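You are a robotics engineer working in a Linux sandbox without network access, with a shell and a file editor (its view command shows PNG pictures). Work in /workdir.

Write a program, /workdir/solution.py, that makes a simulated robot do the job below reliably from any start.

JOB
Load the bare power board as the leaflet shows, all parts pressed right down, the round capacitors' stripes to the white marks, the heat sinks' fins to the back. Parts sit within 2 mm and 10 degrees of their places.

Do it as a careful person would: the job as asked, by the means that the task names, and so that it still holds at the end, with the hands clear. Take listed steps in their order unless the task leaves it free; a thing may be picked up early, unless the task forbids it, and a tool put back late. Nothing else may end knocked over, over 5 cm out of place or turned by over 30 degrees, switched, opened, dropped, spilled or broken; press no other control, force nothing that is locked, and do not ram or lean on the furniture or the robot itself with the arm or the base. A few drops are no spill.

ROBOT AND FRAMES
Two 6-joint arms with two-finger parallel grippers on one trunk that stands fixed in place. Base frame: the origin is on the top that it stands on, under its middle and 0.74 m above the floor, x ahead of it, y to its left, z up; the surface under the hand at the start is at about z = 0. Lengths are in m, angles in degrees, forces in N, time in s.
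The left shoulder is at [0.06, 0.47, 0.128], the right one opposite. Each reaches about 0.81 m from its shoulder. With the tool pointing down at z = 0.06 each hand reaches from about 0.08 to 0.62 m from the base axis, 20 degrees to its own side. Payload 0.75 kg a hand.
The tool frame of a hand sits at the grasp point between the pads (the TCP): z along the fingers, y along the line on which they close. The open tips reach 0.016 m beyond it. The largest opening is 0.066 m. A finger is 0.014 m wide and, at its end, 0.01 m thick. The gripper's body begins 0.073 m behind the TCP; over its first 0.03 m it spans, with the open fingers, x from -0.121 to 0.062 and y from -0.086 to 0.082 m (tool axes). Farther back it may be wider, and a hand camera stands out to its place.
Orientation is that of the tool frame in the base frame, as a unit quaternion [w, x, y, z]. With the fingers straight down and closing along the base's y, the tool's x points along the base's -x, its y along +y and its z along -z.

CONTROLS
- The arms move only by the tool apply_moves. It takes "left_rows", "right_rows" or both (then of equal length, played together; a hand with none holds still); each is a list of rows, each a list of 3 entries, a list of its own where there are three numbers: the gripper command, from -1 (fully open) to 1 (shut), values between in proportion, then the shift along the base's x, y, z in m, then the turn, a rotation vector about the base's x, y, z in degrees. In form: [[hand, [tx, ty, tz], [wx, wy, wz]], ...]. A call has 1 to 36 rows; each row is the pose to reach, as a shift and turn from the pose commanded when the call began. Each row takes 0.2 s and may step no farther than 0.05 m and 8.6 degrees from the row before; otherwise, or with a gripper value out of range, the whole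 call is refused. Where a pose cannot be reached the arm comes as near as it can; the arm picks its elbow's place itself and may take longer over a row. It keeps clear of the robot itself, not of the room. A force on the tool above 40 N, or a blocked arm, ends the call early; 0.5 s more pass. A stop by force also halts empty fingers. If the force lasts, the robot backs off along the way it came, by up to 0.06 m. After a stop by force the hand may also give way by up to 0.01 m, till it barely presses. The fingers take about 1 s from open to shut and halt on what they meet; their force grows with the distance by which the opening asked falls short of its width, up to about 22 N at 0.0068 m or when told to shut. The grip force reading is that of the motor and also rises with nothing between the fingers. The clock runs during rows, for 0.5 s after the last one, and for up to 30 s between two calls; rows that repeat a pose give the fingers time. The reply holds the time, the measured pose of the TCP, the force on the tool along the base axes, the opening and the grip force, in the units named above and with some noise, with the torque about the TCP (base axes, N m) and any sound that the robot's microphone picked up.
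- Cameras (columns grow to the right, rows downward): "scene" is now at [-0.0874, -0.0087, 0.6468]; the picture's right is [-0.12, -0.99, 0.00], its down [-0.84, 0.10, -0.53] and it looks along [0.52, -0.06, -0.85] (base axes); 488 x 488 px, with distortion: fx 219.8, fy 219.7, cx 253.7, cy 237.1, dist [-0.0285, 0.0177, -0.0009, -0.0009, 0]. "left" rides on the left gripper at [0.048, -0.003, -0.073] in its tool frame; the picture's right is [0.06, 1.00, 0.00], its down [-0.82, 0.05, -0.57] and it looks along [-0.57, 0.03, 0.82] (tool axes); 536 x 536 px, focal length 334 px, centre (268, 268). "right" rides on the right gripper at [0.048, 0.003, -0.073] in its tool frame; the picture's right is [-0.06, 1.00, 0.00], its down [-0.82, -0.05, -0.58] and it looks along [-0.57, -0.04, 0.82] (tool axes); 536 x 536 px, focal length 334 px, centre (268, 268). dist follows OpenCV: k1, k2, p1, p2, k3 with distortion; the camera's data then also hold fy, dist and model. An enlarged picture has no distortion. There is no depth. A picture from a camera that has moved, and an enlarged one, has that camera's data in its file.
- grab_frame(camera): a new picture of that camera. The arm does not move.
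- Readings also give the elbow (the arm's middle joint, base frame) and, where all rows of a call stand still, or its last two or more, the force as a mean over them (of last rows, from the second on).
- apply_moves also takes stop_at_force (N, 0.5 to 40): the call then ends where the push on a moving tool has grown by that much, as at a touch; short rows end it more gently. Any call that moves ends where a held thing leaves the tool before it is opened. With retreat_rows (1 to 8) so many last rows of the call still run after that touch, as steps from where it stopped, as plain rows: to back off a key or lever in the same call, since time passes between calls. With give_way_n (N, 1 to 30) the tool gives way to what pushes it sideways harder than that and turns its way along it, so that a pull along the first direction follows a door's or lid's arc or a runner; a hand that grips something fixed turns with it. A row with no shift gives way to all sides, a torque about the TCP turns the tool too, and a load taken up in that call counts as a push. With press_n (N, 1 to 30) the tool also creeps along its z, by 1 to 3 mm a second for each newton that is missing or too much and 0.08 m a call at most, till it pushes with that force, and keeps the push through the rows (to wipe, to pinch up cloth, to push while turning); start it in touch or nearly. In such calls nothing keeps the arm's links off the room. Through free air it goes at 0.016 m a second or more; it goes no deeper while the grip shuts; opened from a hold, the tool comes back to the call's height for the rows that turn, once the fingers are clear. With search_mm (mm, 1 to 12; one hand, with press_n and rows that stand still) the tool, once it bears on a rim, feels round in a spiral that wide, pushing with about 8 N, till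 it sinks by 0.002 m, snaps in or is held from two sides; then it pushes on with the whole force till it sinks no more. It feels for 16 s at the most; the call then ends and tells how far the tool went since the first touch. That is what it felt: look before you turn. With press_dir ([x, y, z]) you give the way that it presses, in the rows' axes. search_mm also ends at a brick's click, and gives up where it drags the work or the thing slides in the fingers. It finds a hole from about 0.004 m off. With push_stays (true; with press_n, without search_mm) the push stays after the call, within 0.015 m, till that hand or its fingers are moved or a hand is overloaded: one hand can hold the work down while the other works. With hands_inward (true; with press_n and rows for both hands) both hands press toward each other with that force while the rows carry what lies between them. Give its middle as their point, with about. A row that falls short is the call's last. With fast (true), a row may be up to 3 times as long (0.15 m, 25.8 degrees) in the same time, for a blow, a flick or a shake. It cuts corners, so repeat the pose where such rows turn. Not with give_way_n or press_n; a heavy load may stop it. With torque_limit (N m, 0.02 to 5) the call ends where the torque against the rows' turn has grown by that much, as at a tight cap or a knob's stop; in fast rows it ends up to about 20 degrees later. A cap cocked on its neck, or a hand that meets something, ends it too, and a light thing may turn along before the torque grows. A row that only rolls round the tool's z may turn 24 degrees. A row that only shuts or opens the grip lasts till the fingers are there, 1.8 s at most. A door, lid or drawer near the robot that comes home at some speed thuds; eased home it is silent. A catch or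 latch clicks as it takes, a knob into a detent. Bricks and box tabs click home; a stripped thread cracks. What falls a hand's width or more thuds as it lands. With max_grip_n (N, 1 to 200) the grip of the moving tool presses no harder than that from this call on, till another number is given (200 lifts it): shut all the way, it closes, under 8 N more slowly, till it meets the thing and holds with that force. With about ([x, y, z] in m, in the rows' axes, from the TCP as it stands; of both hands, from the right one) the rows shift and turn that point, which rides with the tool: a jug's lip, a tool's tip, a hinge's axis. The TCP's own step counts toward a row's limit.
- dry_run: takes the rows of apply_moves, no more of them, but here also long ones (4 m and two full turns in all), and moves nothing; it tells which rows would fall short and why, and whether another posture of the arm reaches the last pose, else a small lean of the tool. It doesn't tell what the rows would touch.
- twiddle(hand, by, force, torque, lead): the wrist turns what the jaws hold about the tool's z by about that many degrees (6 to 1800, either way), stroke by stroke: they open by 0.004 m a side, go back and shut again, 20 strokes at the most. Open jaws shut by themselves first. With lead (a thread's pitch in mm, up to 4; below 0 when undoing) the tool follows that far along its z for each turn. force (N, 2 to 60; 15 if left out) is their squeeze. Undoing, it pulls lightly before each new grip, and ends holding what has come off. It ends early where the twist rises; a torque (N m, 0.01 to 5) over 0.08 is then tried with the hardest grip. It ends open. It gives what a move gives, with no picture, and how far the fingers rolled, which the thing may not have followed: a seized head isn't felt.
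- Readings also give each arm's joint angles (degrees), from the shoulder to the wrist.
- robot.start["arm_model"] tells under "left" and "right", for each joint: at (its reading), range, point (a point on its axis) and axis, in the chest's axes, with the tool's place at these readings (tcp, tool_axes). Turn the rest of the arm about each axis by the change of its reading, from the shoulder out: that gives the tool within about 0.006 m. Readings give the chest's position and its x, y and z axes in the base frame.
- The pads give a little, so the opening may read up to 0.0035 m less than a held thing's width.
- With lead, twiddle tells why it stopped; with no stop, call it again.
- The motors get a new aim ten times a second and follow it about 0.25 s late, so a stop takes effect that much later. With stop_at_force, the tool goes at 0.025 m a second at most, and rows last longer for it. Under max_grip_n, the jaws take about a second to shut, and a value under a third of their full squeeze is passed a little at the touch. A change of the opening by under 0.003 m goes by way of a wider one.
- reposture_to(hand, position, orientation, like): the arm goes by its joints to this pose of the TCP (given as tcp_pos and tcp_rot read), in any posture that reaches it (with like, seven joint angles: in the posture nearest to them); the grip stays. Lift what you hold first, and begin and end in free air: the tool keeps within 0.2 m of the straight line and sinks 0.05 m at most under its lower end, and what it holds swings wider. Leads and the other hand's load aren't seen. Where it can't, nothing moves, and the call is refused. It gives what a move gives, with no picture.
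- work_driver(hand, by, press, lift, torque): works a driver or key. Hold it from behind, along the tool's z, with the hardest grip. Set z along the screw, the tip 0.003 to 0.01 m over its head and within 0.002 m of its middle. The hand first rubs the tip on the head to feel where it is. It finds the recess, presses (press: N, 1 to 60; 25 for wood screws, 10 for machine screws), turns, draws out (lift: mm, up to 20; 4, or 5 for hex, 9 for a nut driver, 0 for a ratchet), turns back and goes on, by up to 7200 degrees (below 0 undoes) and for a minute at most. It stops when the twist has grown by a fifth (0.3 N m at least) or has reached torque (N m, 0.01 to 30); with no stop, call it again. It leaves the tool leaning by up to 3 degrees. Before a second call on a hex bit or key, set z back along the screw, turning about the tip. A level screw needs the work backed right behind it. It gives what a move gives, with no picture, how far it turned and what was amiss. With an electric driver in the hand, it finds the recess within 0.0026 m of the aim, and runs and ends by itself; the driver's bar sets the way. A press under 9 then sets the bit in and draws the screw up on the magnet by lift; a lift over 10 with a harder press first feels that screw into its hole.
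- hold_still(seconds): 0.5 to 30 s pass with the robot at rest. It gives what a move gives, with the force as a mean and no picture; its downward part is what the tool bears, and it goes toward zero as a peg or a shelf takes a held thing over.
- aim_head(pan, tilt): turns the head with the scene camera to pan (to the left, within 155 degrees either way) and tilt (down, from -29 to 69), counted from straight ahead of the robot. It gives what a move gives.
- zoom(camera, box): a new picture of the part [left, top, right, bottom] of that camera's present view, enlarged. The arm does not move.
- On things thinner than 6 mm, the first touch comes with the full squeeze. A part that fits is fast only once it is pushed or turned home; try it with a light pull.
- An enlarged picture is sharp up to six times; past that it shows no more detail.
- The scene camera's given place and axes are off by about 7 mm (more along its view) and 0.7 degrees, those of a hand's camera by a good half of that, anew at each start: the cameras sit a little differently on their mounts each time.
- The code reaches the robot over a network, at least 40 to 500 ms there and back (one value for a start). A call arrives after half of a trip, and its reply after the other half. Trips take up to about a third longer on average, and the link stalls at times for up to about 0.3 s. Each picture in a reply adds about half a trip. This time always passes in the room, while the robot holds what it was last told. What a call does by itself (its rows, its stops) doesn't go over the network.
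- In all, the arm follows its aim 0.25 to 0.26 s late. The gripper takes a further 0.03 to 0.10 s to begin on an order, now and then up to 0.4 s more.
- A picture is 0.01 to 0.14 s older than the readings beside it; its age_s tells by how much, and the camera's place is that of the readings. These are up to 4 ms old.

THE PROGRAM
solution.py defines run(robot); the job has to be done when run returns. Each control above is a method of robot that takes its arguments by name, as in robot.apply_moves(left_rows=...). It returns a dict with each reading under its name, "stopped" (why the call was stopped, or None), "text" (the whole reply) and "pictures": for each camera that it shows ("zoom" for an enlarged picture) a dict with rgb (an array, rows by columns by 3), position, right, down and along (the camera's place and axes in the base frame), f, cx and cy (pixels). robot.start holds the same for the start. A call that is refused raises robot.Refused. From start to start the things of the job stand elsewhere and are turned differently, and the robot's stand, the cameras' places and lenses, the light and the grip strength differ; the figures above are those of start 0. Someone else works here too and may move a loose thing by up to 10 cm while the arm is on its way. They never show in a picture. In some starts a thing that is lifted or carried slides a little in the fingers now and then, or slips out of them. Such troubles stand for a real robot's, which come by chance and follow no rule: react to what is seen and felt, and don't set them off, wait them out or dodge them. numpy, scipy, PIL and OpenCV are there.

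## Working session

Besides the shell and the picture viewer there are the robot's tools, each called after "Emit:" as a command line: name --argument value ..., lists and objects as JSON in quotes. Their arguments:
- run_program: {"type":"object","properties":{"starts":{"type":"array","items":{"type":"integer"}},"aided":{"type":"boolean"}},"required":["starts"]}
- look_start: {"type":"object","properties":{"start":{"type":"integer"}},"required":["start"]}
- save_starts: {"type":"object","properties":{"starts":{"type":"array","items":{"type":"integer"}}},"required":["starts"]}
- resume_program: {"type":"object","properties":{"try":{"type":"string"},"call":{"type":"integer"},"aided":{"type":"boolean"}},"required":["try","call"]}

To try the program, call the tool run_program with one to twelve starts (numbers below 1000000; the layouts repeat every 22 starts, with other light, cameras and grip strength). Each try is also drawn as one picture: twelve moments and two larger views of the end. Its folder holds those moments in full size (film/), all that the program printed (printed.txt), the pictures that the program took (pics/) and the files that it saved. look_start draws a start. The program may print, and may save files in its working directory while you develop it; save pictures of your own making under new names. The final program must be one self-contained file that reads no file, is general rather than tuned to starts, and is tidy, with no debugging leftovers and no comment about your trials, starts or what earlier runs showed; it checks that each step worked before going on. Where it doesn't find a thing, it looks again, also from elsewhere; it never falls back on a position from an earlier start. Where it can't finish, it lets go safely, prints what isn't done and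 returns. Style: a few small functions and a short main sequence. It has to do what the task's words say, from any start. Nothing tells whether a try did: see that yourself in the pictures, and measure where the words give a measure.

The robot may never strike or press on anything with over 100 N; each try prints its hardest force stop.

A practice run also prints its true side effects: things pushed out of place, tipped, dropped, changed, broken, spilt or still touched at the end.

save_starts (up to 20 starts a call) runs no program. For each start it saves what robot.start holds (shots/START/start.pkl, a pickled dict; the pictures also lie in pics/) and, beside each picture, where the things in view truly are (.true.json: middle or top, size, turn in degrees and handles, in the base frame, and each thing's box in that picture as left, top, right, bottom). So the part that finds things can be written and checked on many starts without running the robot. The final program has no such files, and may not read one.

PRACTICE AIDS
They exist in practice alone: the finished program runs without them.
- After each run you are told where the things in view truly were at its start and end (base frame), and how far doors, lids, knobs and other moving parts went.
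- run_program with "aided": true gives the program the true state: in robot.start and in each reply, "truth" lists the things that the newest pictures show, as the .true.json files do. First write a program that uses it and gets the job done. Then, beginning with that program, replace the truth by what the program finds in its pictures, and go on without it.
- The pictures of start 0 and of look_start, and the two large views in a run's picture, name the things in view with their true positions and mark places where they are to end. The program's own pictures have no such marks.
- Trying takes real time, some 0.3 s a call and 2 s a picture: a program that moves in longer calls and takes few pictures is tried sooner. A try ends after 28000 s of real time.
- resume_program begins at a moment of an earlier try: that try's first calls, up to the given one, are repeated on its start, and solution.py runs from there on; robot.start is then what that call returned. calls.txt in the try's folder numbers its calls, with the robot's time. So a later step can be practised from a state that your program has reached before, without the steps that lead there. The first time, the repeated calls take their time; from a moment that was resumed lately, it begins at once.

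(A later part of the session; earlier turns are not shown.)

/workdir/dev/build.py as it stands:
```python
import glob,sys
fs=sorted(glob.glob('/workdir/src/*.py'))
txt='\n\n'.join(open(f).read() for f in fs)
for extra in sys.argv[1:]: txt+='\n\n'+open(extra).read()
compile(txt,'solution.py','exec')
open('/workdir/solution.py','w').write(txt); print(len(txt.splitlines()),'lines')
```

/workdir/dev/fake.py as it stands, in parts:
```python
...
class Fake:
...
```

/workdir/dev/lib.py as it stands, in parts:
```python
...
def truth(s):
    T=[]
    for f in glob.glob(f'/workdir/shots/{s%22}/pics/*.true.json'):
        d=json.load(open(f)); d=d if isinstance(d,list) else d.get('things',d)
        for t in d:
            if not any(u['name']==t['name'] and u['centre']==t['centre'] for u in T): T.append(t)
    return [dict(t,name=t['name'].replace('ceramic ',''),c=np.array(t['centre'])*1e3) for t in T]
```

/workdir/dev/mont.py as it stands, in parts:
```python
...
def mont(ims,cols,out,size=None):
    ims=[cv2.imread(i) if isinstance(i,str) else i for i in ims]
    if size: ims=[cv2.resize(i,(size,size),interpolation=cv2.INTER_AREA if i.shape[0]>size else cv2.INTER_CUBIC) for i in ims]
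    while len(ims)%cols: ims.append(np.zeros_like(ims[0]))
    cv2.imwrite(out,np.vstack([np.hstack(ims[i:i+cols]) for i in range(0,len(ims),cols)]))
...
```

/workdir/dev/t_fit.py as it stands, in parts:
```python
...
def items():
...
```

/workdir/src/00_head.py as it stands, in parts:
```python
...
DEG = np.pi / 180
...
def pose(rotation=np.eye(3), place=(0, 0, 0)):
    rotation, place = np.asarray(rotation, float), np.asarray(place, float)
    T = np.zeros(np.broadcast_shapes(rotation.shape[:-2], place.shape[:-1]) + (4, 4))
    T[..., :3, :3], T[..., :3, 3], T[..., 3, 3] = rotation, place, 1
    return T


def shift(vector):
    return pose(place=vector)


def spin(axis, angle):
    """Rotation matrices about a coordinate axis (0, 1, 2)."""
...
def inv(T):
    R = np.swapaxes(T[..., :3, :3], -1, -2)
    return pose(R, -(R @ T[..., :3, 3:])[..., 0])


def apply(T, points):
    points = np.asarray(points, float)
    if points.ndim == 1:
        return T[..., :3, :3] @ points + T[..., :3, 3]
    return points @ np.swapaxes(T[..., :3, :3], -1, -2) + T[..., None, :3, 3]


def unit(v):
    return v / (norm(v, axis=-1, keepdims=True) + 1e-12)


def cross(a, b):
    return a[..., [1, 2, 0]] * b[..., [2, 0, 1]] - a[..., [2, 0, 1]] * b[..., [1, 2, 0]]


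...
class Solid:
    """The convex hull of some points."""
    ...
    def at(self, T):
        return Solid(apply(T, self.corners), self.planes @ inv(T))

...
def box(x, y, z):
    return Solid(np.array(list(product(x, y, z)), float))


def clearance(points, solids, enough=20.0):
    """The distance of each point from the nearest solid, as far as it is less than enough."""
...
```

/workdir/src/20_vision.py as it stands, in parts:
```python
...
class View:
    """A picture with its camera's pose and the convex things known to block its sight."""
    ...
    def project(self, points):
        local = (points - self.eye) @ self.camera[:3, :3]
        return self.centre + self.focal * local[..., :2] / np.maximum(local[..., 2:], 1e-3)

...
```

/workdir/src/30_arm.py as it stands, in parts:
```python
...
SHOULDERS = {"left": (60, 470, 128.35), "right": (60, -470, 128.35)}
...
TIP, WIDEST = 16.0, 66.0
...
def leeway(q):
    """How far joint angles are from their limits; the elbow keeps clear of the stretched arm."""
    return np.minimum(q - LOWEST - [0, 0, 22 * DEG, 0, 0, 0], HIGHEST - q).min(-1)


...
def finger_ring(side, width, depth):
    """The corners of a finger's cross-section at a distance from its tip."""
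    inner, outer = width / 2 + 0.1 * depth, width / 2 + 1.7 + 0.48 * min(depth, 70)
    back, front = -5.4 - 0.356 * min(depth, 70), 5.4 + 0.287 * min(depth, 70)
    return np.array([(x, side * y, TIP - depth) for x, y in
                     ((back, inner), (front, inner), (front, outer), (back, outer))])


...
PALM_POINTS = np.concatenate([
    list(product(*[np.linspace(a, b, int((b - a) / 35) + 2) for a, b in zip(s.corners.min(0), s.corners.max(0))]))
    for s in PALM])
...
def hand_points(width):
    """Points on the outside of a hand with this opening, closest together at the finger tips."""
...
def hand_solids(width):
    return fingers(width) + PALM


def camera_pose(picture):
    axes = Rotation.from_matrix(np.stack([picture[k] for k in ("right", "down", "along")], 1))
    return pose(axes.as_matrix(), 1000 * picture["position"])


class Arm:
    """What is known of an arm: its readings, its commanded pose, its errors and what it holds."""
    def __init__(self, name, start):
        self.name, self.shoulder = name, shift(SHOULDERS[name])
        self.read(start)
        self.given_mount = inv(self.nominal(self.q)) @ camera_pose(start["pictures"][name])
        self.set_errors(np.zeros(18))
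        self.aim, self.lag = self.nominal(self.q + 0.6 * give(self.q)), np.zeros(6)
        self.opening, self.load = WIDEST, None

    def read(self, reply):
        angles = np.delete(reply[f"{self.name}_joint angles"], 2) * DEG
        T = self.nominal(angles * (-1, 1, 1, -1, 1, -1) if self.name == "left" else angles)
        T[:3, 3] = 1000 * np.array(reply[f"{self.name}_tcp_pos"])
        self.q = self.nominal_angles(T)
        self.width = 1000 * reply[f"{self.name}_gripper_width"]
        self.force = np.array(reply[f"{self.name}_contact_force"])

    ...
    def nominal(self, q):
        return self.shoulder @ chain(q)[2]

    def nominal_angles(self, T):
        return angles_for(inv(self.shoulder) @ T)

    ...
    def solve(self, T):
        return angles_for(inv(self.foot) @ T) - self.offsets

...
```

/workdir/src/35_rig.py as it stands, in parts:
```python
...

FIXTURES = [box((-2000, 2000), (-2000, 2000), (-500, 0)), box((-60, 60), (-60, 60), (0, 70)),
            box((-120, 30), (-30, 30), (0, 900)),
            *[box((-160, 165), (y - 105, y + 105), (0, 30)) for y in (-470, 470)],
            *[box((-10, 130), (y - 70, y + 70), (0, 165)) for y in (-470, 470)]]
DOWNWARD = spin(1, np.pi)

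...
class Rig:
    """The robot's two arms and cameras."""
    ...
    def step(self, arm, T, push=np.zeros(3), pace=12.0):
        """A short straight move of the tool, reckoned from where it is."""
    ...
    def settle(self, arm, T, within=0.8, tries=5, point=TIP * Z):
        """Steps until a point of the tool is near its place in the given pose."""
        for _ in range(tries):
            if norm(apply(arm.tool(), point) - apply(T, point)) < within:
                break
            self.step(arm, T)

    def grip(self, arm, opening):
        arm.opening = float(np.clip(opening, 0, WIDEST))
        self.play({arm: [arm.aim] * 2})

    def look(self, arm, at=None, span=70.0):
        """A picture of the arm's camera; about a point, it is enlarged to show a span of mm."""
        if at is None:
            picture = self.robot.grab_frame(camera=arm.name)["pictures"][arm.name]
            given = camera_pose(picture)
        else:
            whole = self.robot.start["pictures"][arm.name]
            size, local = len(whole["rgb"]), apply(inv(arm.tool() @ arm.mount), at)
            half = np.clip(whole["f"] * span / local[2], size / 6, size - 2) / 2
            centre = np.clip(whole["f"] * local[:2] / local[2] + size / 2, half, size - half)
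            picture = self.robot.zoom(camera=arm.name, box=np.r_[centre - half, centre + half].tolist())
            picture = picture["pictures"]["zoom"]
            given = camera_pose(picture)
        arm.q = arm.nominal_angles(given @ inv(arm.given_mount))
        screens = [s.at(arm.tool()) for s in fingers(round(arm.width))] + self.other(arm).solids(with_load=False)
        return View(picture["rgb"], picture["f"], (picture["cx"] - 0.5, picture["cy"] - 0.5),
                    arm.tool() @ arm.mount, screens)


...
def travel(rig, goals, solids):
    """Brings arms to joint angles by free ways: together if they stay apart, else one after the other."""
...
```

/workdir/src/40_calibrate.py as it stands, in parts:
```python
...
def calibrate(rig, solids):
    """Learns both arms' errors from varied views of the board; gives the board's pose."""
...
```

```bash
cd /workdir && ls runs | head -50; ls runs/006_start1 runs/004_start0 runs/004_start0/pics | head -60; cat dev/t_cls.py dev/t_cls2.py dev/t_fix.py dev/t_lea.py dev/t_dims.py dev/mont.py; python3 - <<'E'
import sys; sys.path.insert(0,'dev')
from lib import *
for t in truth(0): print(t['name'],t['c'],np.array(t['size'])*1e3,t.get('yaw'),t.get('tilt'))
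E
```

```text
002_start1
003_start0
004_start0
005_start1
005_start2
005_start5
005_start9
006_start1
006_start2
006_start5
006_start9
007_start6
008_start1
008_start16
008_start8
009_start1
009_start8
010_start0
010_start12
010_start13
010_start18
010_start3
010_start6
010_start7
010_start9
runs/004_start0:
calls.txt
film
film.png
log.pkl
pics
printed.txt
solution.py

runs/004_start0/pics:
000_left.json
000_left.png
000_right.json
000_right.png
000_scene.json
000_scene.png
003_right.json
003_right.png
007_right.json
007_right.png
012_right.json
012_right.png
014_right.json
014_right.png
016_right.json
016_right.png
019_right.json
019_right.png
021_right.json
021_right.png
022_zoom.json
022_zoom.png

runs/006_start1:
calls.txt
film
film.png
log.pkl
pics
printed.txt
solution.py
from lib import *
def tints(view,spot):
    hsv=view.flattened(view.hsv,pose(facing(unit(spot-view.eye)),spot),1,24)
    return {c:likeness(hsv,c).sum() for c in HUES}
out=[]
for s in map(int,sys.argv[2:]):
    board,L=pickle.load(open(f'../runs/010_start{s}/survey.pkl','rb')); TT=truth(s); tb=[t for t in TT if 'board' in t['name']][0]; off=board[:3,3]-tb['c']; off[2]=0; done=[]
    for c,v,sp,zs in L:
        for p,z in zs:
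            if any(norm(p-d)<20 for d in done) or (p[1]>470 and p[0]>400) or p[0]>board[0,3]+175 and abs(p[1]-board[1,3])<210 or norm(abs(p[:2])-(60,470))<110: continue
            done.append(p); z=unpack(z); tn=tints(z,p)
            near=[t for t in TT if norm(z.on_level(z.project(t['c']+off),GROUND)-p)<28]
            res=[]
            for n,sh in SHAPES.items():
                hues=[c for c in sh.colours if c in HUES]
                if hues and tn[hues[0]]<25: continue
                t=time.process_time(); f=locate(sh,[z],p,14); res.append((f.score,f.share,n,f.pose,time.process_time()-t))
            res.sort(key=lambda r:-r[0])
            out.append((s,p,(z.rgb,z.focal,z.centre,z.camera,[]),[(t['name'],t['tilt'],t['c']+off) for t in near],res,tn))
pickle.dump(out,open(sys.argv[1],'wb'))
from lib import *
out=pickle.load(open('/tmp/c1.pkl','rb'))+pickle.load(open('/tmp/c2.pkl','rb')); A=[]; good={}; rival={}
for s,p,z,near,res,tn in out:
    sc,sh,n,T,_=res[0]; tilt=np.degrees(np.arccos(T[2,2])); mid=apply(T,SHAPES[n].middle)
    ok=any(n==a and (abs(tilt-b)<14 or n=='fuse') for a,b,c in near)
    if ok: good.setdefault(n,[]).append((sc,sh,res[1][0],min(norm(apply(T,(SHAPES[n].corners.min(0)+SHAPES[n].corners.max(0))/2)-c) for a,b,c in near)))
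    else: A.append(draw(unpack(z),[(SHAPES[n],T)],f"{s} {n[:12]} {sc:.0f} {sh:.2f} t{tilt:.0f} z{mid[2]:.0f}|"+' '.join(f'{a[:6]}{b}' for a,b,c in near)))
for n,g in good.items(): g=np.array(g); print(n,len(g),'score',np.sort(g[:,0])[:3],'share',np.sort(g[:,1])[:3],'lead',np.sort(g[:,0]-g[:,2])[:3],'err',np.median(g[:,3]).round(1),g[:,3].max().round(1))
print(len(out),len(A),np.mean([r[4] for o in out for r in o[4]]))
for j in range(0,len(A),48): mont(A[j:j+48],8,f'/tmp/p{j//48}.png',250)
from lib import *
A=[]
for s,ids in((13,(1,2,6,7)),(0,(1,6,4,9))):
    board,L=pickle.load(open(f'../runs/010_start{s}/survey.pkl','rb'))
    cx,cy=board[:2,3]
    lea=Solid(np.array([(cx+x,cy+y,z) for y in(-210,210) for x,z in((177,0),(177+125,268),(177+125,0))],float))
    oc=lambda r,z0,z1,y:Solid(np.array([(60+r/np.cos(np.pi/8)*np.cos(a),y+r/np.cos(np.pi/8)*np.sin(a),z) for a in (np.arange(8)+.5)*np.pi/4 for z in(z0,z1)]))
    S=[lea]+[oc(102,0,20,y) for y in(-470,470)]+[oc(58,20,75,y) for y in(-470,470)]+[box((cx-125,cx+125),(cy+y-120,cy+y+120),(7,15)) for y in(-300,300)]+[box((cx-160,cx+160),(cy-450,cy+450),(0,7))]+[h.at(board) for h in HOLDER]
    for i in ids:
        v=unpack(L[i][1]); im=v.rgb[...,::-1].copy()
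        for so in S:
            for a in range(len(so.corners)):
                for b in range(a):
                    m=(so.corners[a]+so.corners[b])/2
                    if (abs(so.planes[:,:3]@m+so.planes[:,3])<0.05).sum()>=2:
                        for q in v.project(np.linspace(so.corners[a],so.corners[b],40)):
                            if abs(q).max()<1000: cv2.circle(im,(int(q[0]*16),int(q[1]*16)),12,(0,255,0),-1,cv2.LINE_AA,4)
        A.append(im)
mont(A,4,'/tmp/a.png',500)
from lib import *
A=[]
for s,(cx,cy) in((13,(300,65)),(0,(350,-85)),(9,(350,15)),(7,(350,115)),(6,(350,-185)),(18,(350,115))):
    board,L=pickle.load(open(f'../runs/010_start{s}/survey.pkl','rb')); tb=[t for t in truth(s) if 'board' in t['name']][0]; off=board[:3,3]-tb['c']
    lean=25*DEG; F=pose(np.array([[0,-1,0],[-np.sin(lean),0,-np.cos(lean)],[np.cos(lean),0,-np.sin(lean)]]).T,(cx+177+off[0],cy+off[1],0))
    u,w=np.meshgrid(np.arange(-300,300,1.),np.arange(-200,30,1.)); G=apply(F,np.stack([u,w,0*u],-1).reshape(-1,3))
    ims=[]
    for c,v,sp,zs in L:
        v=unpack(v); m=v.shows(G[::7]); 
        im=sample(v.rgb,v.project(G).reshape(*u.shape,2)); mm=np.repeat(m,7)[:len(G)].reshape(u.shape); im[~mm]=0; ims.append((mm.mean(),im[...,::-1].copy()))
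    ims.sort(key=lambda a:-a[0])
    row=np.concatenate([i for _,i in ims[:3]],1)
    for k in range(3):
        cv2.line(row,(k*600+90,200),(k*600+510,200),(0,255,0),1)
    cv2.putText(row,str(s),(5,25),0,.9,(0,0,255),2); A.append(row)
cv2.imwrite('/tmp/a.png',np.concatenate(A))
from t_fit import *
F=pickle.load(open('/tmp/fits.pkl','rb'))
def tr(L,W,H,px,py,colour):
    def f(bl,bh,core,tape,tl,cl,cw,clo,chi,bev,cb,LL):
        wind=[block(cl,cw,(clo,chi),colour,bev)]
        return [block(bl,W,(0,bh),"black",0.7),block(L-LL,core,(bh,H-0.15),"black",cb),block(L,tape,(tl,H),colour,0.3,mark=True),cut(wind[0],1,core/2),cut(wind[0],1,-core/2)]+pins(px,py)
    return f
def lc(bh,L,core,cx,r,ry,z0,z1,z2,z3,r0,r3,cb):
    coils=[lathe([(r0,z0),(r,z1),(r,z2),(r3,z3)],"copper",sides=16) for _ in (0,1)]
    out=[block(26,18,(0,bh),"black",0.7),block(L,core,(bh,25),"black",cb)]
    for x in(-cx,cx):
        for sd in(-1,1):
            out.append(cut(coils[0]._replace(corners=coils[0].corners+(x,sd*ry,0)),1,sd*core/2))
    return out+pins(7.5)
def ring(bl,bh,zc,R,h1,r1,h2,r2,h3,hole):
    m=(0,0,zc)
    return [block(bl,14,(0,bh),"black",0.7),lathe([(r2,-h3),(r1,-h2),(R,-h1),(R,h1),(r1,h2),(r2,h3)],"copper",1,m),
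      lathe([(hole,-h3-.1),(hole,h3+.1)],"hollow",1,m,sides=16)]+pins(6.25)
P={'standby transformer':(tr(24,20,20,7.5,7,'red'),[21.5,3.5,8.4,4.6,5.5,16.5,19,5,16.5,2,1,0.3]),
'main transformer':(tr(40,34,30,12.5,13,'yellow'),[36,4.5,14,8,6.5,28,31,6,25,2,1,0.3]),
'line choke':(lc,[4,26,8,5.1,4.1,3.5,5,8,20,22.5,1.5,2.2,1]),
'ring choke':(ring,[21,3,15,12,1.5,11,4,9,5.5,5])}
I=items()
for name in P:
    if not any(a in name for a in sys.argv[1:]): continue
    f,x=P[name]; x=np.array(x,float); its=[it for it in I if it[0]==name]
    sh=Shape(f(*x)); Ts=[]
    for _,s,i,v,k in its:
        c=np.array(k['centre'])*1e3; Ts.append(locate(sh,[v],v.eye+v.rays((268,268))*norm(c-v.eye),16).pose)
    def ev(x,Ts):
        sh=Shape(f(*x)); U=[refine(sh,T,[it[3]],(1,.7,.5,.4)) for T,it in zip(Ts,its)]; sc=0
        for T,it in zip(U,its):
            v=it[3]; p,t,w=shown_edges(sh,T,v); l,n,_=probe(v,apply(T,p),t@T[:3,:3].T,0.5,5)
            sc+=w@best_peak(v.contrast(l,n[:,None]),0.5,support)[1]/w.sum()
        return sc/len(U),U
    best,Ts=ev(x,Ts); print(name,best)
    for step in(1,.6,.4,.25,.15):
        for j in range(len(x)):
            for sg in(1,-1):
                ok=False
                for rep in range(4):
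                    y=x.copy(); y[j]+=sg*step
                    if y[j]<=0.05: break
                    try: s_,U=ev(y,Ts)
                    except Exception: break
                    if s_>best+0.001: best,Ts,x,ok=s_,U,y,True
                    else: break
                if ok: break
    print(name,best,x,flush=True)
    sh=Shape(f(*x)); mont([draw(it[3],[(sh,T)],f"{np.degrees(np.arccos(T[2,2])):.0f}/{it[4]['tilt']}") for it,T in zip(its,Ts)],4,f'/tmp/d_{name[:4]}.png',480)
import cv2,sys,numpy as np,glob
def mont(ims,cols,out,size=None):
    ims=[cv2.imread(i) if isinstance(i,str) else i for i in ims]
    if size: ims=[cv2.resize(i,(size,size),interpolation=cv2.INTER_AREA if i.shape[0]>size else cv2.INTER_CUBIC) for i in ims]
    while len(ims)%cols: ims.append(np.zeros_like(ims[0]))
    cv2.imwrite(out,np.vstack([np.hstack(ims[i:i+cols]) for i in range(0,len(ims),cols)]))
if __name__=='__main__':
    mont(sys.argv[4:],int(sys.argv[2]),sys.argv[1],int(sys.argv[3]))
bare power board [350. -85.  26.] [290. 200.  38.] -90.0 0
main transformer [278. 377.  20.] [40. 34. 35.] 163.0 16
standby transformer [ 530. -374.   12.] [24. 20. 25.] -120.0 0
output capacitor [ 350. -300.   25.] [16. 16. 30.] -90.0 0
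output capacitor [ 319. -559.    8.] [16. 16. 30.] -6.0 90
output capacitor [350. 215.  25.] [16. 16. 30.] -90.0 0
line choke [498. 400.   9.] [26. 18. 30.] 140.0 92
ring choke [ 130. -312.   12.] [24. 14. 32.] -128.0 86
mains capacitor [ 499. -306.   13.] [26. 11. 24.] 78.0 90
mains capacitor [ 216. -301.   17.] [26. 11. 24.] -74.0 65
relay [ 168. -342.   11.] [20. 16. 22.] 64.0 0
bridge rectifier [322. 347.  10.] [22.  6. 24.] 91.0 90
mains header [243. 353.  12.] [16. 10. 18.] 75.0 90
output header [ 429. -548.    5.] [28. 10. 18.] -160.0 90
heat sink [523. 245.  17.] [46. 16. 35.] 97.0 180
heat sink [ 182. -422.   12.] [46. 16. 35.] -72.0 122
```

View /workdir/start0/pics/000_scene.png

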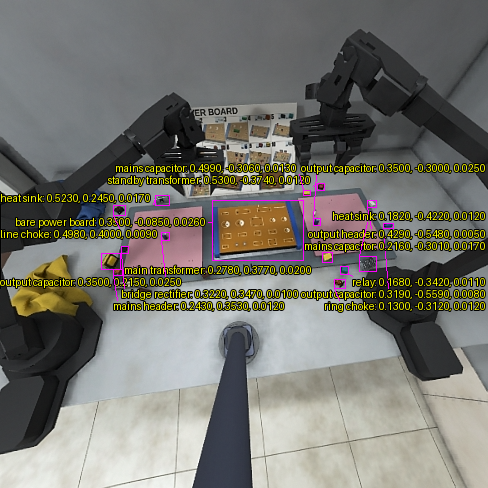

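```bash
cd /workdir && ls runs/003_start0/pics runs/002_start1/pics | head -60; python3 dev/mont.py /tmp/a.png 4 480 runs/004_start0/pics/0{03,07,12,14,16,19,21}_right.png runs/004_start0/pics/022_zoom.png
```

```text
runs/002_start1/pics:
000_left.json
000_left.png
000_right.json
000_right.png
000_scene.json
000_scene.png

runs/003_start0/pics:
000_left.json
000_left.png
000_right.json
000_right.png
000_scene.json
000_scene.png
002_scene.json
002_scene.png
003_zoom.json
003_zoom.png
004_zoom.json
004_zoom.png
005_zoom.json
005_zoom.png
006_zoom.json
006_zoom.png
```

View /tmp/a.png

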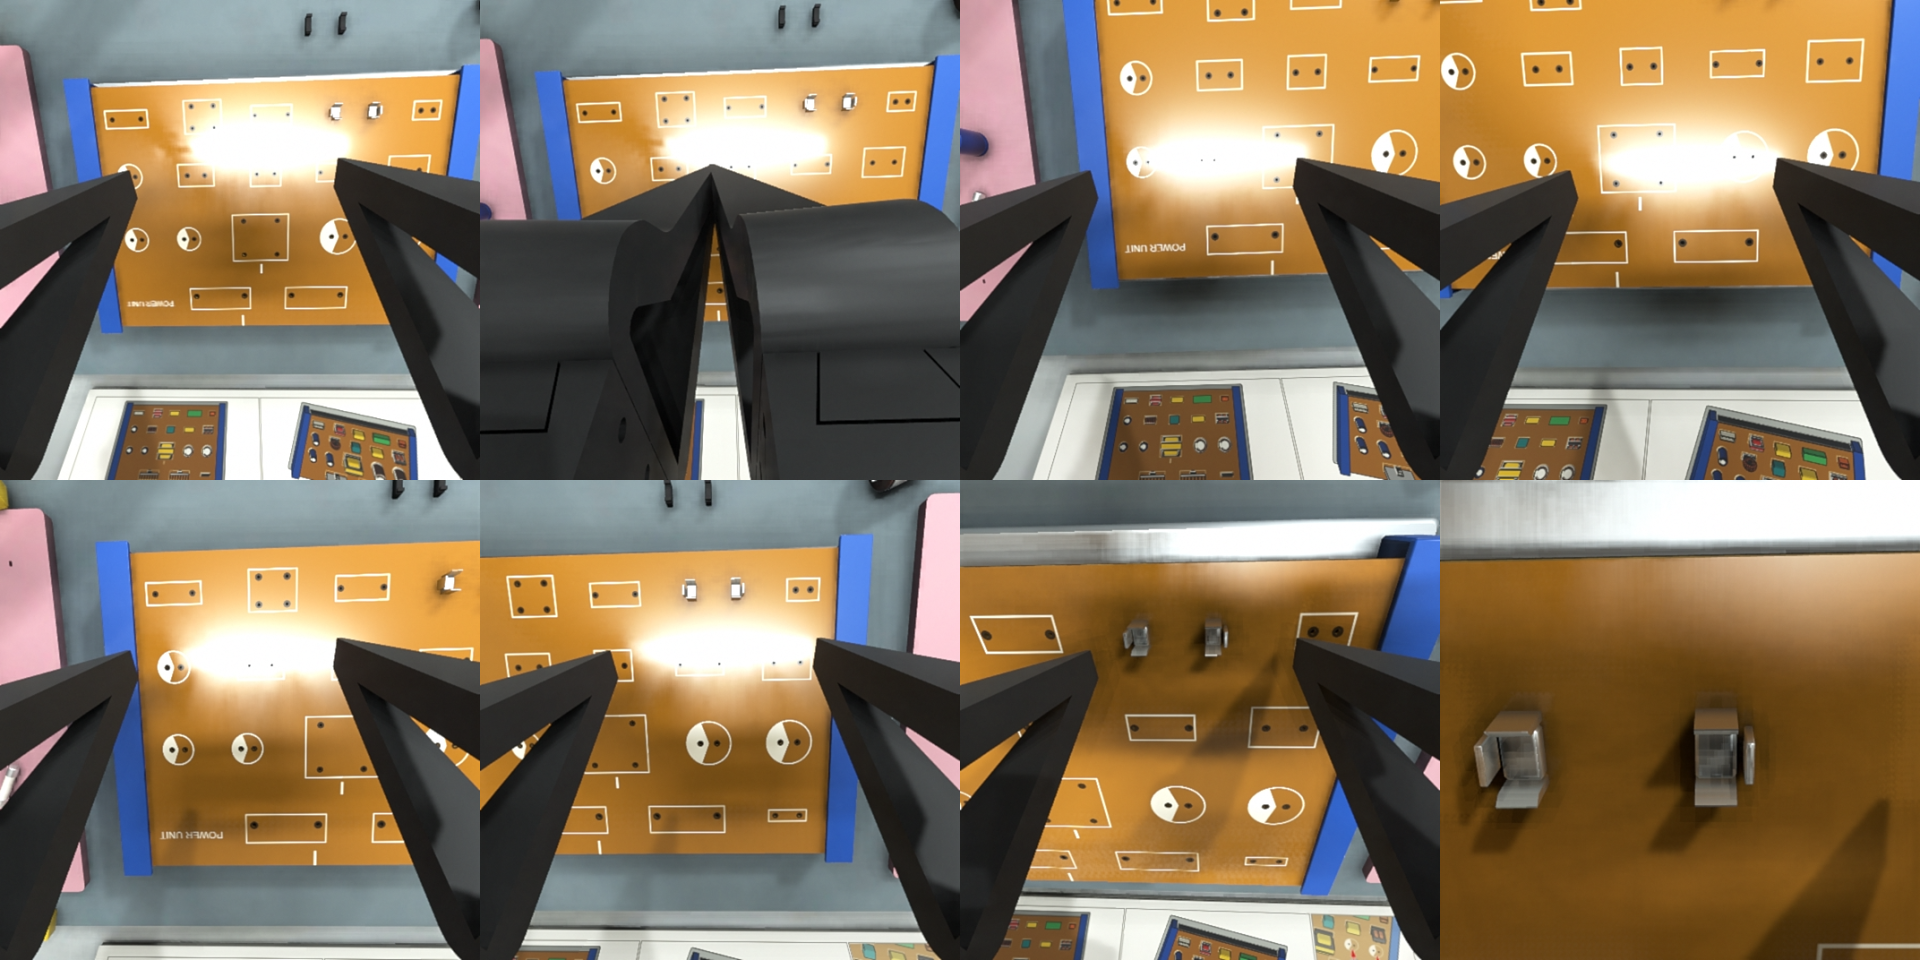

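```bash
cd /workdir && python3 - <<'E'
import re
p='src/30_arm.py'; s=open(p).read()
s=s.replace('''        self.given_mount = inv(self.nominal(self.q)) @ camera_pose(start["pictures"][name])
''','''        picture = start["pictures"][name]
        self.focal, self.pixels = picture["f"], len(picture["rgb"])
        self.given_mount = inv(self.nominal(self.q)) @ camera_pose(picture)
''')
open(p,'w').write(s)
p='src/35_rig.py'; s=open(p).read()
s=s.replace('''            whole = self.robot.start["pictures"][arm.name]
            size, local = len(whole["rgb"]), apply(inv(arm.tool() @ arm.mount), at)
            half = np.clip(whole["f"] * span / local[2], size / 6, size - 2) / 2
            centre = np.clip(whole["f"] * local[:2] / local[2] + size / 2, half, size - half)
''','''            size, local = arm.pixels, apply(inv(arm.tool() @ arm.mount), at)
            half = np.clip(arm.focal * span / local[2], size / 6, size - 2) / 2
            centre = np.clip(arm.focal * local[:2] / local[2] + size / 2, half, size - half)
''')
s=s.replace('''FIXTURES = [box((-2000, 2000), (-2000, 2000), (-500, 0)), box((-60, 60), (-60, 60), (0, 70)),
            box((-120, 30), (-30, 30), (0, 900)),
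            *[box((-160, 165), (y - 105, y + 105), (0, 30)) for y in (-470, 470)],
            *[box((-10, 130), (y - 70, y + 70), (0, 165)) for y in (-470, 470)]]
''','''def octagon(middle, radius, height):
    corners = spin(2, (np.arange(8) + 0.5) * np.pi / 4)[:, :, 0] * radius / np.cos(np.pi / 8)
    return Solid(np.r_[corners, corners + height * Z] + (*middle[:2], 0))


FIXTURES = [box((-2000, 2000), (-2000, 2000), (-500, 0)), octagon((0, 0), 60, 70),
            box((-120, 30), (-30, 30), (0, 900)),
            *[octagon(foot, *size) for foot in SHOULDERS.values() for size in ((102, 20), (60, 165))]]
''')
open(p,'w').write(s)
E
cat > dev/harness.py <<'E'
# ---- dev harness
import pickle, time as _time, os, traceback
np.set_printoptions(precision=2, suppress=True, linewidth=170)
class Proxy:
    def __init__(s, robot): s._r=robot; s.n=0; s.t=robot.start.get("time",0); s.last=None; s.Refused=robot.Refused; s.start=robot.start
    def __getattr__(s, name):
        f=getattr(s._r,name)
        def g(**k):
            r=f(**k); s.n+=1; s.t=r.get("time",s.t); s.last=r; return r
        return g
def arm_state(a):
    d=dict(a.__dict__); d['load']=None if a.load is None else (a.load.name,a.load.pose); return d
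def restore_rig(robot, states):
    rig=Rig.__new__(Rig); rig.robot=robot; rig.heard=''; rig.arms=[]
    for d in states:
        a=Arm.__new__(Arm); a.__dict__.update(d); rig.arms.append(a)
        if a.load: a.load=Part(*a.load)
    return rig
def pk(v): return (v.rgb, v.focal, v.centre, v.camera, [(s.corners, s.planes) for s in v.screens])
E
cat > dev/exp1.py <<'E'
def run(robot):
    robot=Proxy(robot); rig = Rig(robot)
    solids = FIXTURES + [box((60, 900), (-900, 900), (0, 75)), Solid(np.array([(x, y, z) for y in (-450, 450) for x, z in ((465, 0), (620, 330), (900, 330), (900, 0))], float))]
    board = calibrate(rig, solids)
    pickle.dump((board,[arm_state(a) for a in rig.arms]),open('cal.pkl','wb')); print('checkpoint',robot.n,robot.t)
    L,R=rig.arms; P=np.array([330,0,220.]); c=.5**.5
    def tool(z,y,tip): z=unit(np.array(z,float)); y=np.array(y,float); return pose(np.stack([cross(y,z),y,z],1),tip-TIP*z)
    zl,zr=np.array([0,-c,-c]),np.array([0,c,-c])
    for name,(yl,wl,tl),(yr,wr,tr) in (('cross',(X,26,P+4*zl+5*zr),(zl,20,P-2*zr)),('same',(X,20,P+0*zl+9*zr),(X,24,P-1*zr))):
        best=[]
        for arm,z,y,t in((L,zl,yl,tl),(R,zr,yr,tr)):
            Ts=[tool(z,s*y,t) for s in(1,-1)]; best.append(Ts)
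        opts=[]
        for A in best[0]:
            for B in best[1]:
                qa,qb=L.solve(A),R.solve(B)
                cl=clearance(apply(A,hand_points(wl)),[s.at(B) for s in hand_solids(wr)]).min()
                cp=clearance(apply(A,PALM_POINTS),[s.at(B) for s in hand_solids(wr)]).min()
                print(name,qa/DEG,qb/DEG,cl,cp); opts.append((min(leeway(qa),leeway(qb))/DEG+10*min(cp,10),A,B))
        _,A,B=max(opts,key=lambda o:o[0])
        travel(rig,{L:L.solve(A@shift(-50*Z)),R:R.solve(B@shift(-50*Z))},solids)
        rig.grip(L,wl); rig.grip(R,wr); rig.settle(L,A)
        for d in(30,20,10,5,0):
            try: rig.settle(R,B@shift(-d*Z),tries=3)
            except Trouble as e: print(e)
            print(name,d,'R err',(R.tool()-B@shift(-d*Z))[:3,3],'L err',(L.tool()-A)[:3,3],'clear',clearance(apply(L.tool(),hand_points(wl)),[s.at(R.tool()) for s in hand_solids(wr)]).min(),robot.n,robot.t)
        print(robot.last['text'])
        rig.look(L,P,80); rig.look(R,P,80)
        rig.step(R,B@shift(-60*Z)); rig.step(L,A@shift(-60*Z))
E
python3 dev/build.py dev/harness.py dev/exp1.py && cd dev && python3 - <<'E'
from fake import *
exec(open('harness.py').read()); exec(open('exp1.py').read())
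os.chdir('/tmp'); r=Fake(8); run(r)
E
```

```text
1276 lines
misfits
[0.5  0.99 1.33 0.78 0.31 1.09 0.89 1.03 1.74 1.87 1.15 0.42 0.56 0.69]
[347.93  16.07  37.5 ]
-93.90712964134872
[-0.  -0.9  0.5  0.  -0.  -0.1  0.1  0.1  0.1 -0.1  0.1 -2.2  0.4  1.  -0.   0.   0.2 -0.7]
[ 0.  -1.5  0.2  0.  -0.  -0.1  0.5 -0.1 -0.1 -0.2  0.4 -1.2 -0.9  1.   0.  -0.  -0.2 -1.1]
checkpoint 33 61.00000000000001
cross [-49.68  12.11  85.7  -35.97  51.07  55.8 ] [  49.54   12.08   84.57   35.3    52.43 -144.3 ] 7.066695 11.999997
cross [-49.68  12.11  85.7  -35.97  51.07  55.8 ] [49.54 12.08 84.57 35.3  52.43 35.7 ] 7.066695 11.999997
cross [ -49.68   12.11   85.7   -35.97   51.07 -124.2 ] [  49.54   12.08   84.57   35.3    52.43 -144.3 ] 7.645225 20.0
cross [ -49.68   12.11   85.7   -35.97   51.07 -124.2 ] [49.54 12.08 84.57 35.3  52.43 35.7 ] 7.645225 20.0
cross 30 R err [ 0.19 -0.07 -0.27] L err [-0.  0. -0.] clear 12.149921 39 70.39999999999999
cross 20 R err [-0.03  0.01 -0.  ] L err [-0.  0. -0.] clear 11.994103 40 71.3
cross 10 R err [ 0. -0.  0.] L err [-0.  0. -0.] clear 10.419677 41 72.2
cross 5 R err [ 0. -0.  0.] L err [-0.  0. -0.] clear 8.743401 42 73.10000000000001
cross 0 R err [ 0. -0.  0.] L err [-0.  0. -0.] clear 7.066502 43 74.00000000000001

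same [-49.17  11.29  86.85 -36.39  51.1   56.57] [ 49.6   12.2   84.54  35.3   52.32 125.7 ] 2.463995 20.0
same [-49.17  11.29  86.85 -36.39  51.1   56.57] [ 49.6   12.2   84.54  35.3   52.32 -54.3 ] -9.999997 -9.999997
same [ -49.17   11.29   86.85  -36.39   51.1  -123.43] [ 49.6   12.2   84.54  35.3   52.32 125.7 ] 2.8780043 17.999998
same [ -49.17   11.29   86.85  -36.39   51.1  -123.43] [ 49.6   12.2   84.54  35.3   52.32 -54.3 ] 2.8780043 20.0
same 30 R err [0.03 0.04 0.11] L err [-0.    0.01  0.18] clear 20.0 54 87.90000000000002
same 20 R err [ 0.08 -0.08 -0.08] L err [-0.    0.01  0.18] clear 20.0 55 88.80000000000003
same 10 R err [ 0.09 -0.08 -0.08] L err [-0.    0.01  0.18] clear 10.911032 56 89.70000000000003
same 5 R err [ 0. -0.  0.] L err [-0.    0.01  0.18] clear 6.175466 57 90.60000000000004
same 0 R err [ 0. -0.  0.] L err [-0.    0.01  0.18] clear 2.3399787 58 91.50000000000004
```

Emit:
run_program --starts '[0]'

```text
start 0: the program ran to its end; ended at 147 s after 83 calls; force stops 0; side effects: none; picture: runs/011_start0/film.png
truly, at the start (base frame, m): bare power board middle [0.35, -0.085, 0.026], turned -90.0 degrees; main transformer middle [0.278, 0.377, 0.02], turned 163.0 degrees; standby transformer middle [0.53, -0.374, 0.012], turned -120.0 degrees; output capacitor middle [0.35, -0.3, 0.025], turned -90.0 degrees; output capacitor middle [0.319, -0.559, 0.008], turned -6.0 degrees; output capacitor middle [0.35, 0.215, 0.025], turned -90.0 degrees; line choke middle [0.498, 0.4, 0.009], turned 140.0 degrees; ring choke middle [0.13, -0.312, 0.012], turned -128.0 degrees; mains capacitor middle [0.499, -0.306, 0.013], turned 78.0 degrees; mains capacitor middle [0.216, -0.301, 0.017], turned -74.0 degrees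; relay middle [0.168, -0.342, 0.011], turned 64.0 degrees; bridge rectifier middle [0.322, 0.347, 0.01], turned 91.0 degrees; mains header middle [0.243, 0.353, 0.012], turned 75.0 degrees; output header middle [0.429, -0.548, 0.005], turned -160.0 degrees; heat sink middle [0.523, 0.245, 0.017], turned 97.0 degrees; heat sink middle [0.182, -0.422, 0.012], turned -72.0 degrees
truly, at the end (base frame, m): bare power board middle [0.35, -0.085, 0.026], turned -90.0 degrees; main transformer middle [0.278, 0.377, 0.02], turned 163.0 degrees; standby transformer middle [0.53, -0.374, 0.012], turned -120.0 degrees; output capacitor middle [0.35, -0.3, 0.025], turned -90.0 degrees; output capacitor middle [0.319, -0.559, 0.008], turned -6.0 degrees; output capacitor middle [0.35, 0.215, 0.025], turned -90.0 degrees; line choke middle [0.498, 0.4, 0.009], turned 140.0 degrees; ring choke middle [0.13, -0.312, 0.012], turned -128.0 degrees; mains capacitor middle [0.499, -0.306, 0.013], turned 78.0 degrees; mains capacitor middle [0.216, -0.301, 0.017], turned -74.0 degrees; relay middle [0.168, -0.342, 0.011], turned 64.0 degrees; bridge rectifier middle [0.322, 0.347, 0.01], turned 91.0 degrees; mains header middle [0.243, 0.353, 0.012], turned 75.0 degrees; output header middle [0.429, -0.548, 0.005], turned -160.0 degrees; heat sink middle [0.523, 0.245, 0.017], turned 97.0 degrees; heat sink middle [0.182, -0.422, 0.012], turned -72.0 degrees
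0.3363, 0.0105, 0.2356]
left_tcp_rot: [0.287, 0.633, 0.662, -0.28]
left_contact_force: [2.5, -1.5, -1.8]
left_wrist_torque: [-0.08, 0.01, 0.01]
left_gripper_width: 0.0262
left_grip_force: 0.0
left_joint angles: [49.1, 11.2, 0.0, 86.5, 37.6, 48.9, -55.0]
left_elbow: [0.1348, 0.3802, 0.4118]
right_tcp_pos: [0.3328, -0.011, 0.2326]
right_tcp_rot: [0.005, 0.013, 0.923, 0.384]
right_contact_force: [-5.6, -7.1, -2.8]
right_wrist_torque: [0.09, -0.16, -0.11]
right_gripper_width: 0.0199
right_grip_force: 0.1
right_joint angles: [49.6, 11.5, 0.0, 85.5, 35.3, 50.7, 36.4]
right_elbow: [0.1405, -0.3832, 0.409]
right joints allow a turn about the tool's z of: [140.0, -210.0]
chest position: [0.0, -0.0001, 0.1279]
chest axes: [[1.0, 0.0, 0.0], [0.0, 1.0, 0.0], [0.0, 0.0, 1.0]]
head pan, tilt: [-6.8, 58.1]
same [-48.53  11.11  87.76 -38.17  49.28  56.24] [ 49.64  11.46  85.64  35.31  50.18 126.4 ] 2.463995 20.0
same [-48.53  11.11  87.76 -38.17  49.28  56.24] [ 49.64  11.46  85.64  35.31  50.18 -53.6 ] -9.999997 -9.999997
same [ -48.53   11.11   87.76  -38.17   49.28 -123.76] [ 49.64  11.46  85.64  35.31  50.18 126.4 ] 2.8780043 17.999998
same [ -48.53   11.11   87.76  -38.17   49.28 -123.76] [ 49.64  11.46  85.64  35.31  50.18 -53.6 ] 2.8780043 20.0
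same 30 R err [-0.66  0.65 -1.44] L err [-0.59  1.59 -3.1 ] clear 20.0 69 131.4
same 20 R err [-1.75 -0.03 -1.98] L err [-0.69  1.6  -3.79] clear 20.0 72 134.6
same 10 R err [-1.33  0.59 -0.64] L err [-0.59  1.81 -4.19] clear 12.905781 75 138.0
same 5 R err [ 0.36 -0.24  0.52] L err [-0.59  1.81 -4.39] clear 9.412427 76 139.0
same 0 R err [-0.52 -1.07 -1.59] L err [-0.69  1.92 -4.78] clear 5.6309953 79 142.2
time: 142.2
left_tcp_pos: [0.3356, 0.0178, 0.2223]
left_tcp_rot: [0.274, 0.638, 0.664, -0.278]
left_contact_force: [-0.2, 0.3, 1.3]
left_wrist_torque: [0.02, 0.02, -0.05]
left_gripper_width: 0.0204
left_grip_force: 0.0
left_joint angles: [48.5, 11.3, 0.0, 88.2, 38.1, 49.5, -56.5]
left_elbow: [0.1374, 0.3812, 0.4122]
right_tcp_pos: [0.3333, -0.0118, 0.2316]
right_tcp_rot: [-0.267, 0.663, 0.643, 0.276]
right_contact_force: [-6.6, -7.3, -3.0]
right_wrist_torque: [0.06, -0.16, -0.15]
right_gripper_width: 0.0237
right_grip_force: 0.0
right_joint angles: [49.7, 11.4, 0.0, 85.9, 35.1, 50.1, 126.4]
right_elbow: [0.1372, -0.3822, 0.411]
right joints allow a turn about the tool's z of: [50.0, -300.0]
chest position: [0.0, -0.0001, 0.1279]
chest axes: [[1.0, 0.0, 0.0], [0.0, 1.0, 0.0], [0.0, 0.0, 1.0]]
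head pan, tilt: [-6.8, 58.1]
```

```bash
cd /workdir && grep -v "^left_\|^right_\|^chest\|^head" runs/011_start0/printed.txt | head -50; sed -n '33,60p' runs/011_start0/calls.txt | cut -c1-200; ls runs/011_start0/pics | grep zoom.png; python3 dev/mont.py /tmp/a.png 4 480 runs/011_start0/pics/*zoom.png
```

```text
misfits
[0.16 0.13 0.1  0.11 0.16 0.12 0.13 0.18 0.14 0.09 0.07 0.18 0.17 0.12]
[345.16 -85.96  37.5 ]
-89.91666193634616
[-0.6 -0.2 -0.1  0.4  0.4  0.3 -1.4  1.1  0.9 -0.8 -0.2 -1.8  0.4  0.2 -0.  -0.2  0.1  0.3]
[ 0.1 -0.1 -0.1  0.2  0.5 -0.5 -0.3  0.2 -0.   0.5  1.2  0.3 -0.1 -0.   0.   0.2 -0.1 -0.1]
checkpoint 32 77.2
cross [-49.04  11.93  86.61 -37.75  49.24  55.46] [  49.57   11.34   85.67   35.3    50.28 -143.6 ] 7.066695 11.999997
cross [-49.04  11.93  86.61 -37.75  49.24  55.46] [49.57 11.34 85.67 35.3  50.28 36.4 ] 7.066695 11.999997
cross [ -49.04   11.93   86.61  -37.75   49.24 -124.54] [  49.57   11.34   85.67   35.3    50.28 -143.6 ] 7.645225 20.0
cross [ -49.04   11.93   86.61  -37.75   49.24 -124.54] [49.57 11.34 85.67 35.3  50.28 36.4 ] 7.645225 20.0
cross 30 R err [-0.45  0.37 -0.3 ] L err [-0.15  0.5   4.22] clear 15.985129 42 97.3
cross 20 R err [0.96 0.81 1.05] L err [0.15 0.29 5.51] clear 11.852755 45 100.4
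cross 10 R err [-0.44  1.21  0.85] L err [0.05 0.28 6.3 ] clear 8.524387 48 103.7
cross 5 R err [-0.93  0.06  0.28] L err [-0.15  0.27  7.39] clear 6.763758 51 107.0
cross 0 R err [-1.03  0.42 -1.27] L err [0.08 0.19 8.39] clear 4.558262 54 110.2
time: 110.2
right joints allow a turn about the tool's z of: [140.0, -210.0]
same [-48.53  11.11  87.76 -38.17  49.28  56.24] [ 49.64  11.46  85.64  35.31  50.18 126.4 ] 2.463995 20.0
same [-48.53  11.11  87.76 -38.17  49.28  56.24] [ 49.64  11.46  85.64  35.31  50.18 -53.6 ] -9.999997 -9.999997
same [ -48.53   11.11   87.76  -38.17   49.28 -123.76] [ 49.64  11.46  85.64  35.31  50.18 126.4 ] 2.8780043 17.999998
same [ -48.53   11.11   87.76  -38.17   49.28 -123.76] [ 49.64  11.46  85.64  35.31  50.18 -53.6 ] 2.8780043 20.0
same 30 R err [-0.66  0.65 -1.44] L err [-0.59  1.59 -3.1 ] clear 20.0 69 131.4
same 20 R err [-1.75 -0.03 -1.98] L err [-0.69  1.6  -3.79] clear 20.0 72 134.6
same 10 R err [-1.33  0.59 -0.64] L err [-0.59  1.81 -4.19] clear 12.905781 75 138.0
same 5 R err [ 0.36 -0.24  0.52] L err [-0.59  1.81 -4.39] clear 9.412427 76 139.0
same 0 R err [-0.52 -1.07 -1.59] L err [-0.69  1.92 -4.78] clear 5.6309953 79 142.2
time: 142.2
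right joints allow a turn about the tool's z of: [50.0, -300.0]
33 85.6 s apply_moves
34 87.3 s apply_moves
35 89.1 s apply_moves
36 90.8 s apply_moves
37 91.8 s apply_moves
38 92.9 s apply_moves
39 94.0 s apply_moves
40 95.0 s apply_moves
41 96.2 s apply_moves
42 97.3 s apply_moves
43 98.3 s apply_moves
44 99.4 s apply_moves
45 100.4 s apply_moves
46 101.5 s apply_moves
47 102.5 s apply_moves
48 103.7 s apply_moves
49 104.7 s apply_moves
50 105.9 s apply_moves
51 107.0 s apply_moves
52 108.1 s apply_moves
53 109.1 s apply_moves
54 110.2 s apply_moves
55 110.5 s zoom
56 111.1 s zoom
57 113.3 s apply_moves
58 115.1 s apply_moves
59 119.0 s apply_moves
60 120.5 s apply_moves
069_zoom.png
070_zoom.png
098_zoom.png
099_zoom.png
```

View /tmp/a.png

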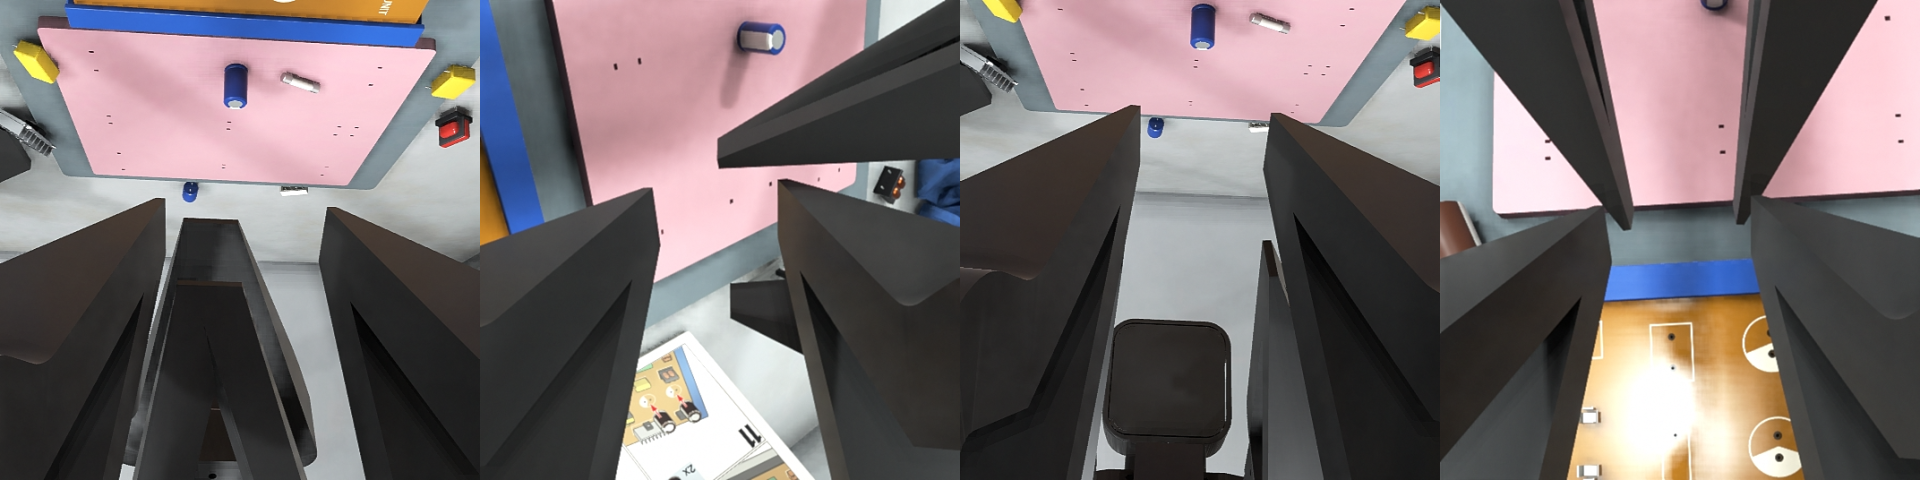

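```bash
cd /workdir/dev && cat > t_over.py <<'E'
from lib import *
exec(open('harness.py').read())
board,st=pickle.load(open('../runs/011_start0/cal.pkl','rb')); rig=restore_rig(None,st); L,R=rig.arms
def load(f,arm):
    d=json.load(open(f+'.json')); p={k:np.array(v) if isinstance(v,list) else v for k,v in d.items()}
    arm.q=arm.nominal_angles(camera_pose(p)@inv(arm.given_mount))
    return View(cv2.imread(f+'.png')[...,::-1].copy(),p['f'],(p['cx']-.5,p['cy']-.5),arm.tool()@arm.mount)
A=[]
for a,b,wl,wr in(('069','070',26.2,19.9),('098','099',20.4,23.7)):
    vs=[load(f'../runs/011_start0/pics/{n}_zoom',arm) for n,arm in((a,L),(b,R))]
    for v in vs:
        im=(255*(v.rgb[...,::-1]/255)**.6).astype(np.uint8)
        for arm,w,c in((L,wl,(0,255,0)),(R,wr,(0,0,255))):
            for s in(-1,1):
                r=[v.project(apply(arm.tool(),finger_ring(s,w,d))).astype(int) for d in(0,20)]
                cv2.polylines(im,[r[0]],True,c,1)
                for p,q in zip(*r): cv2.line(im,tuple(p),tuple(q),c,1)
        A.append(im)
mont(A,4,'/tmp/a.png',500)
E
python3 t_over.py
```

```text
(no output)
```

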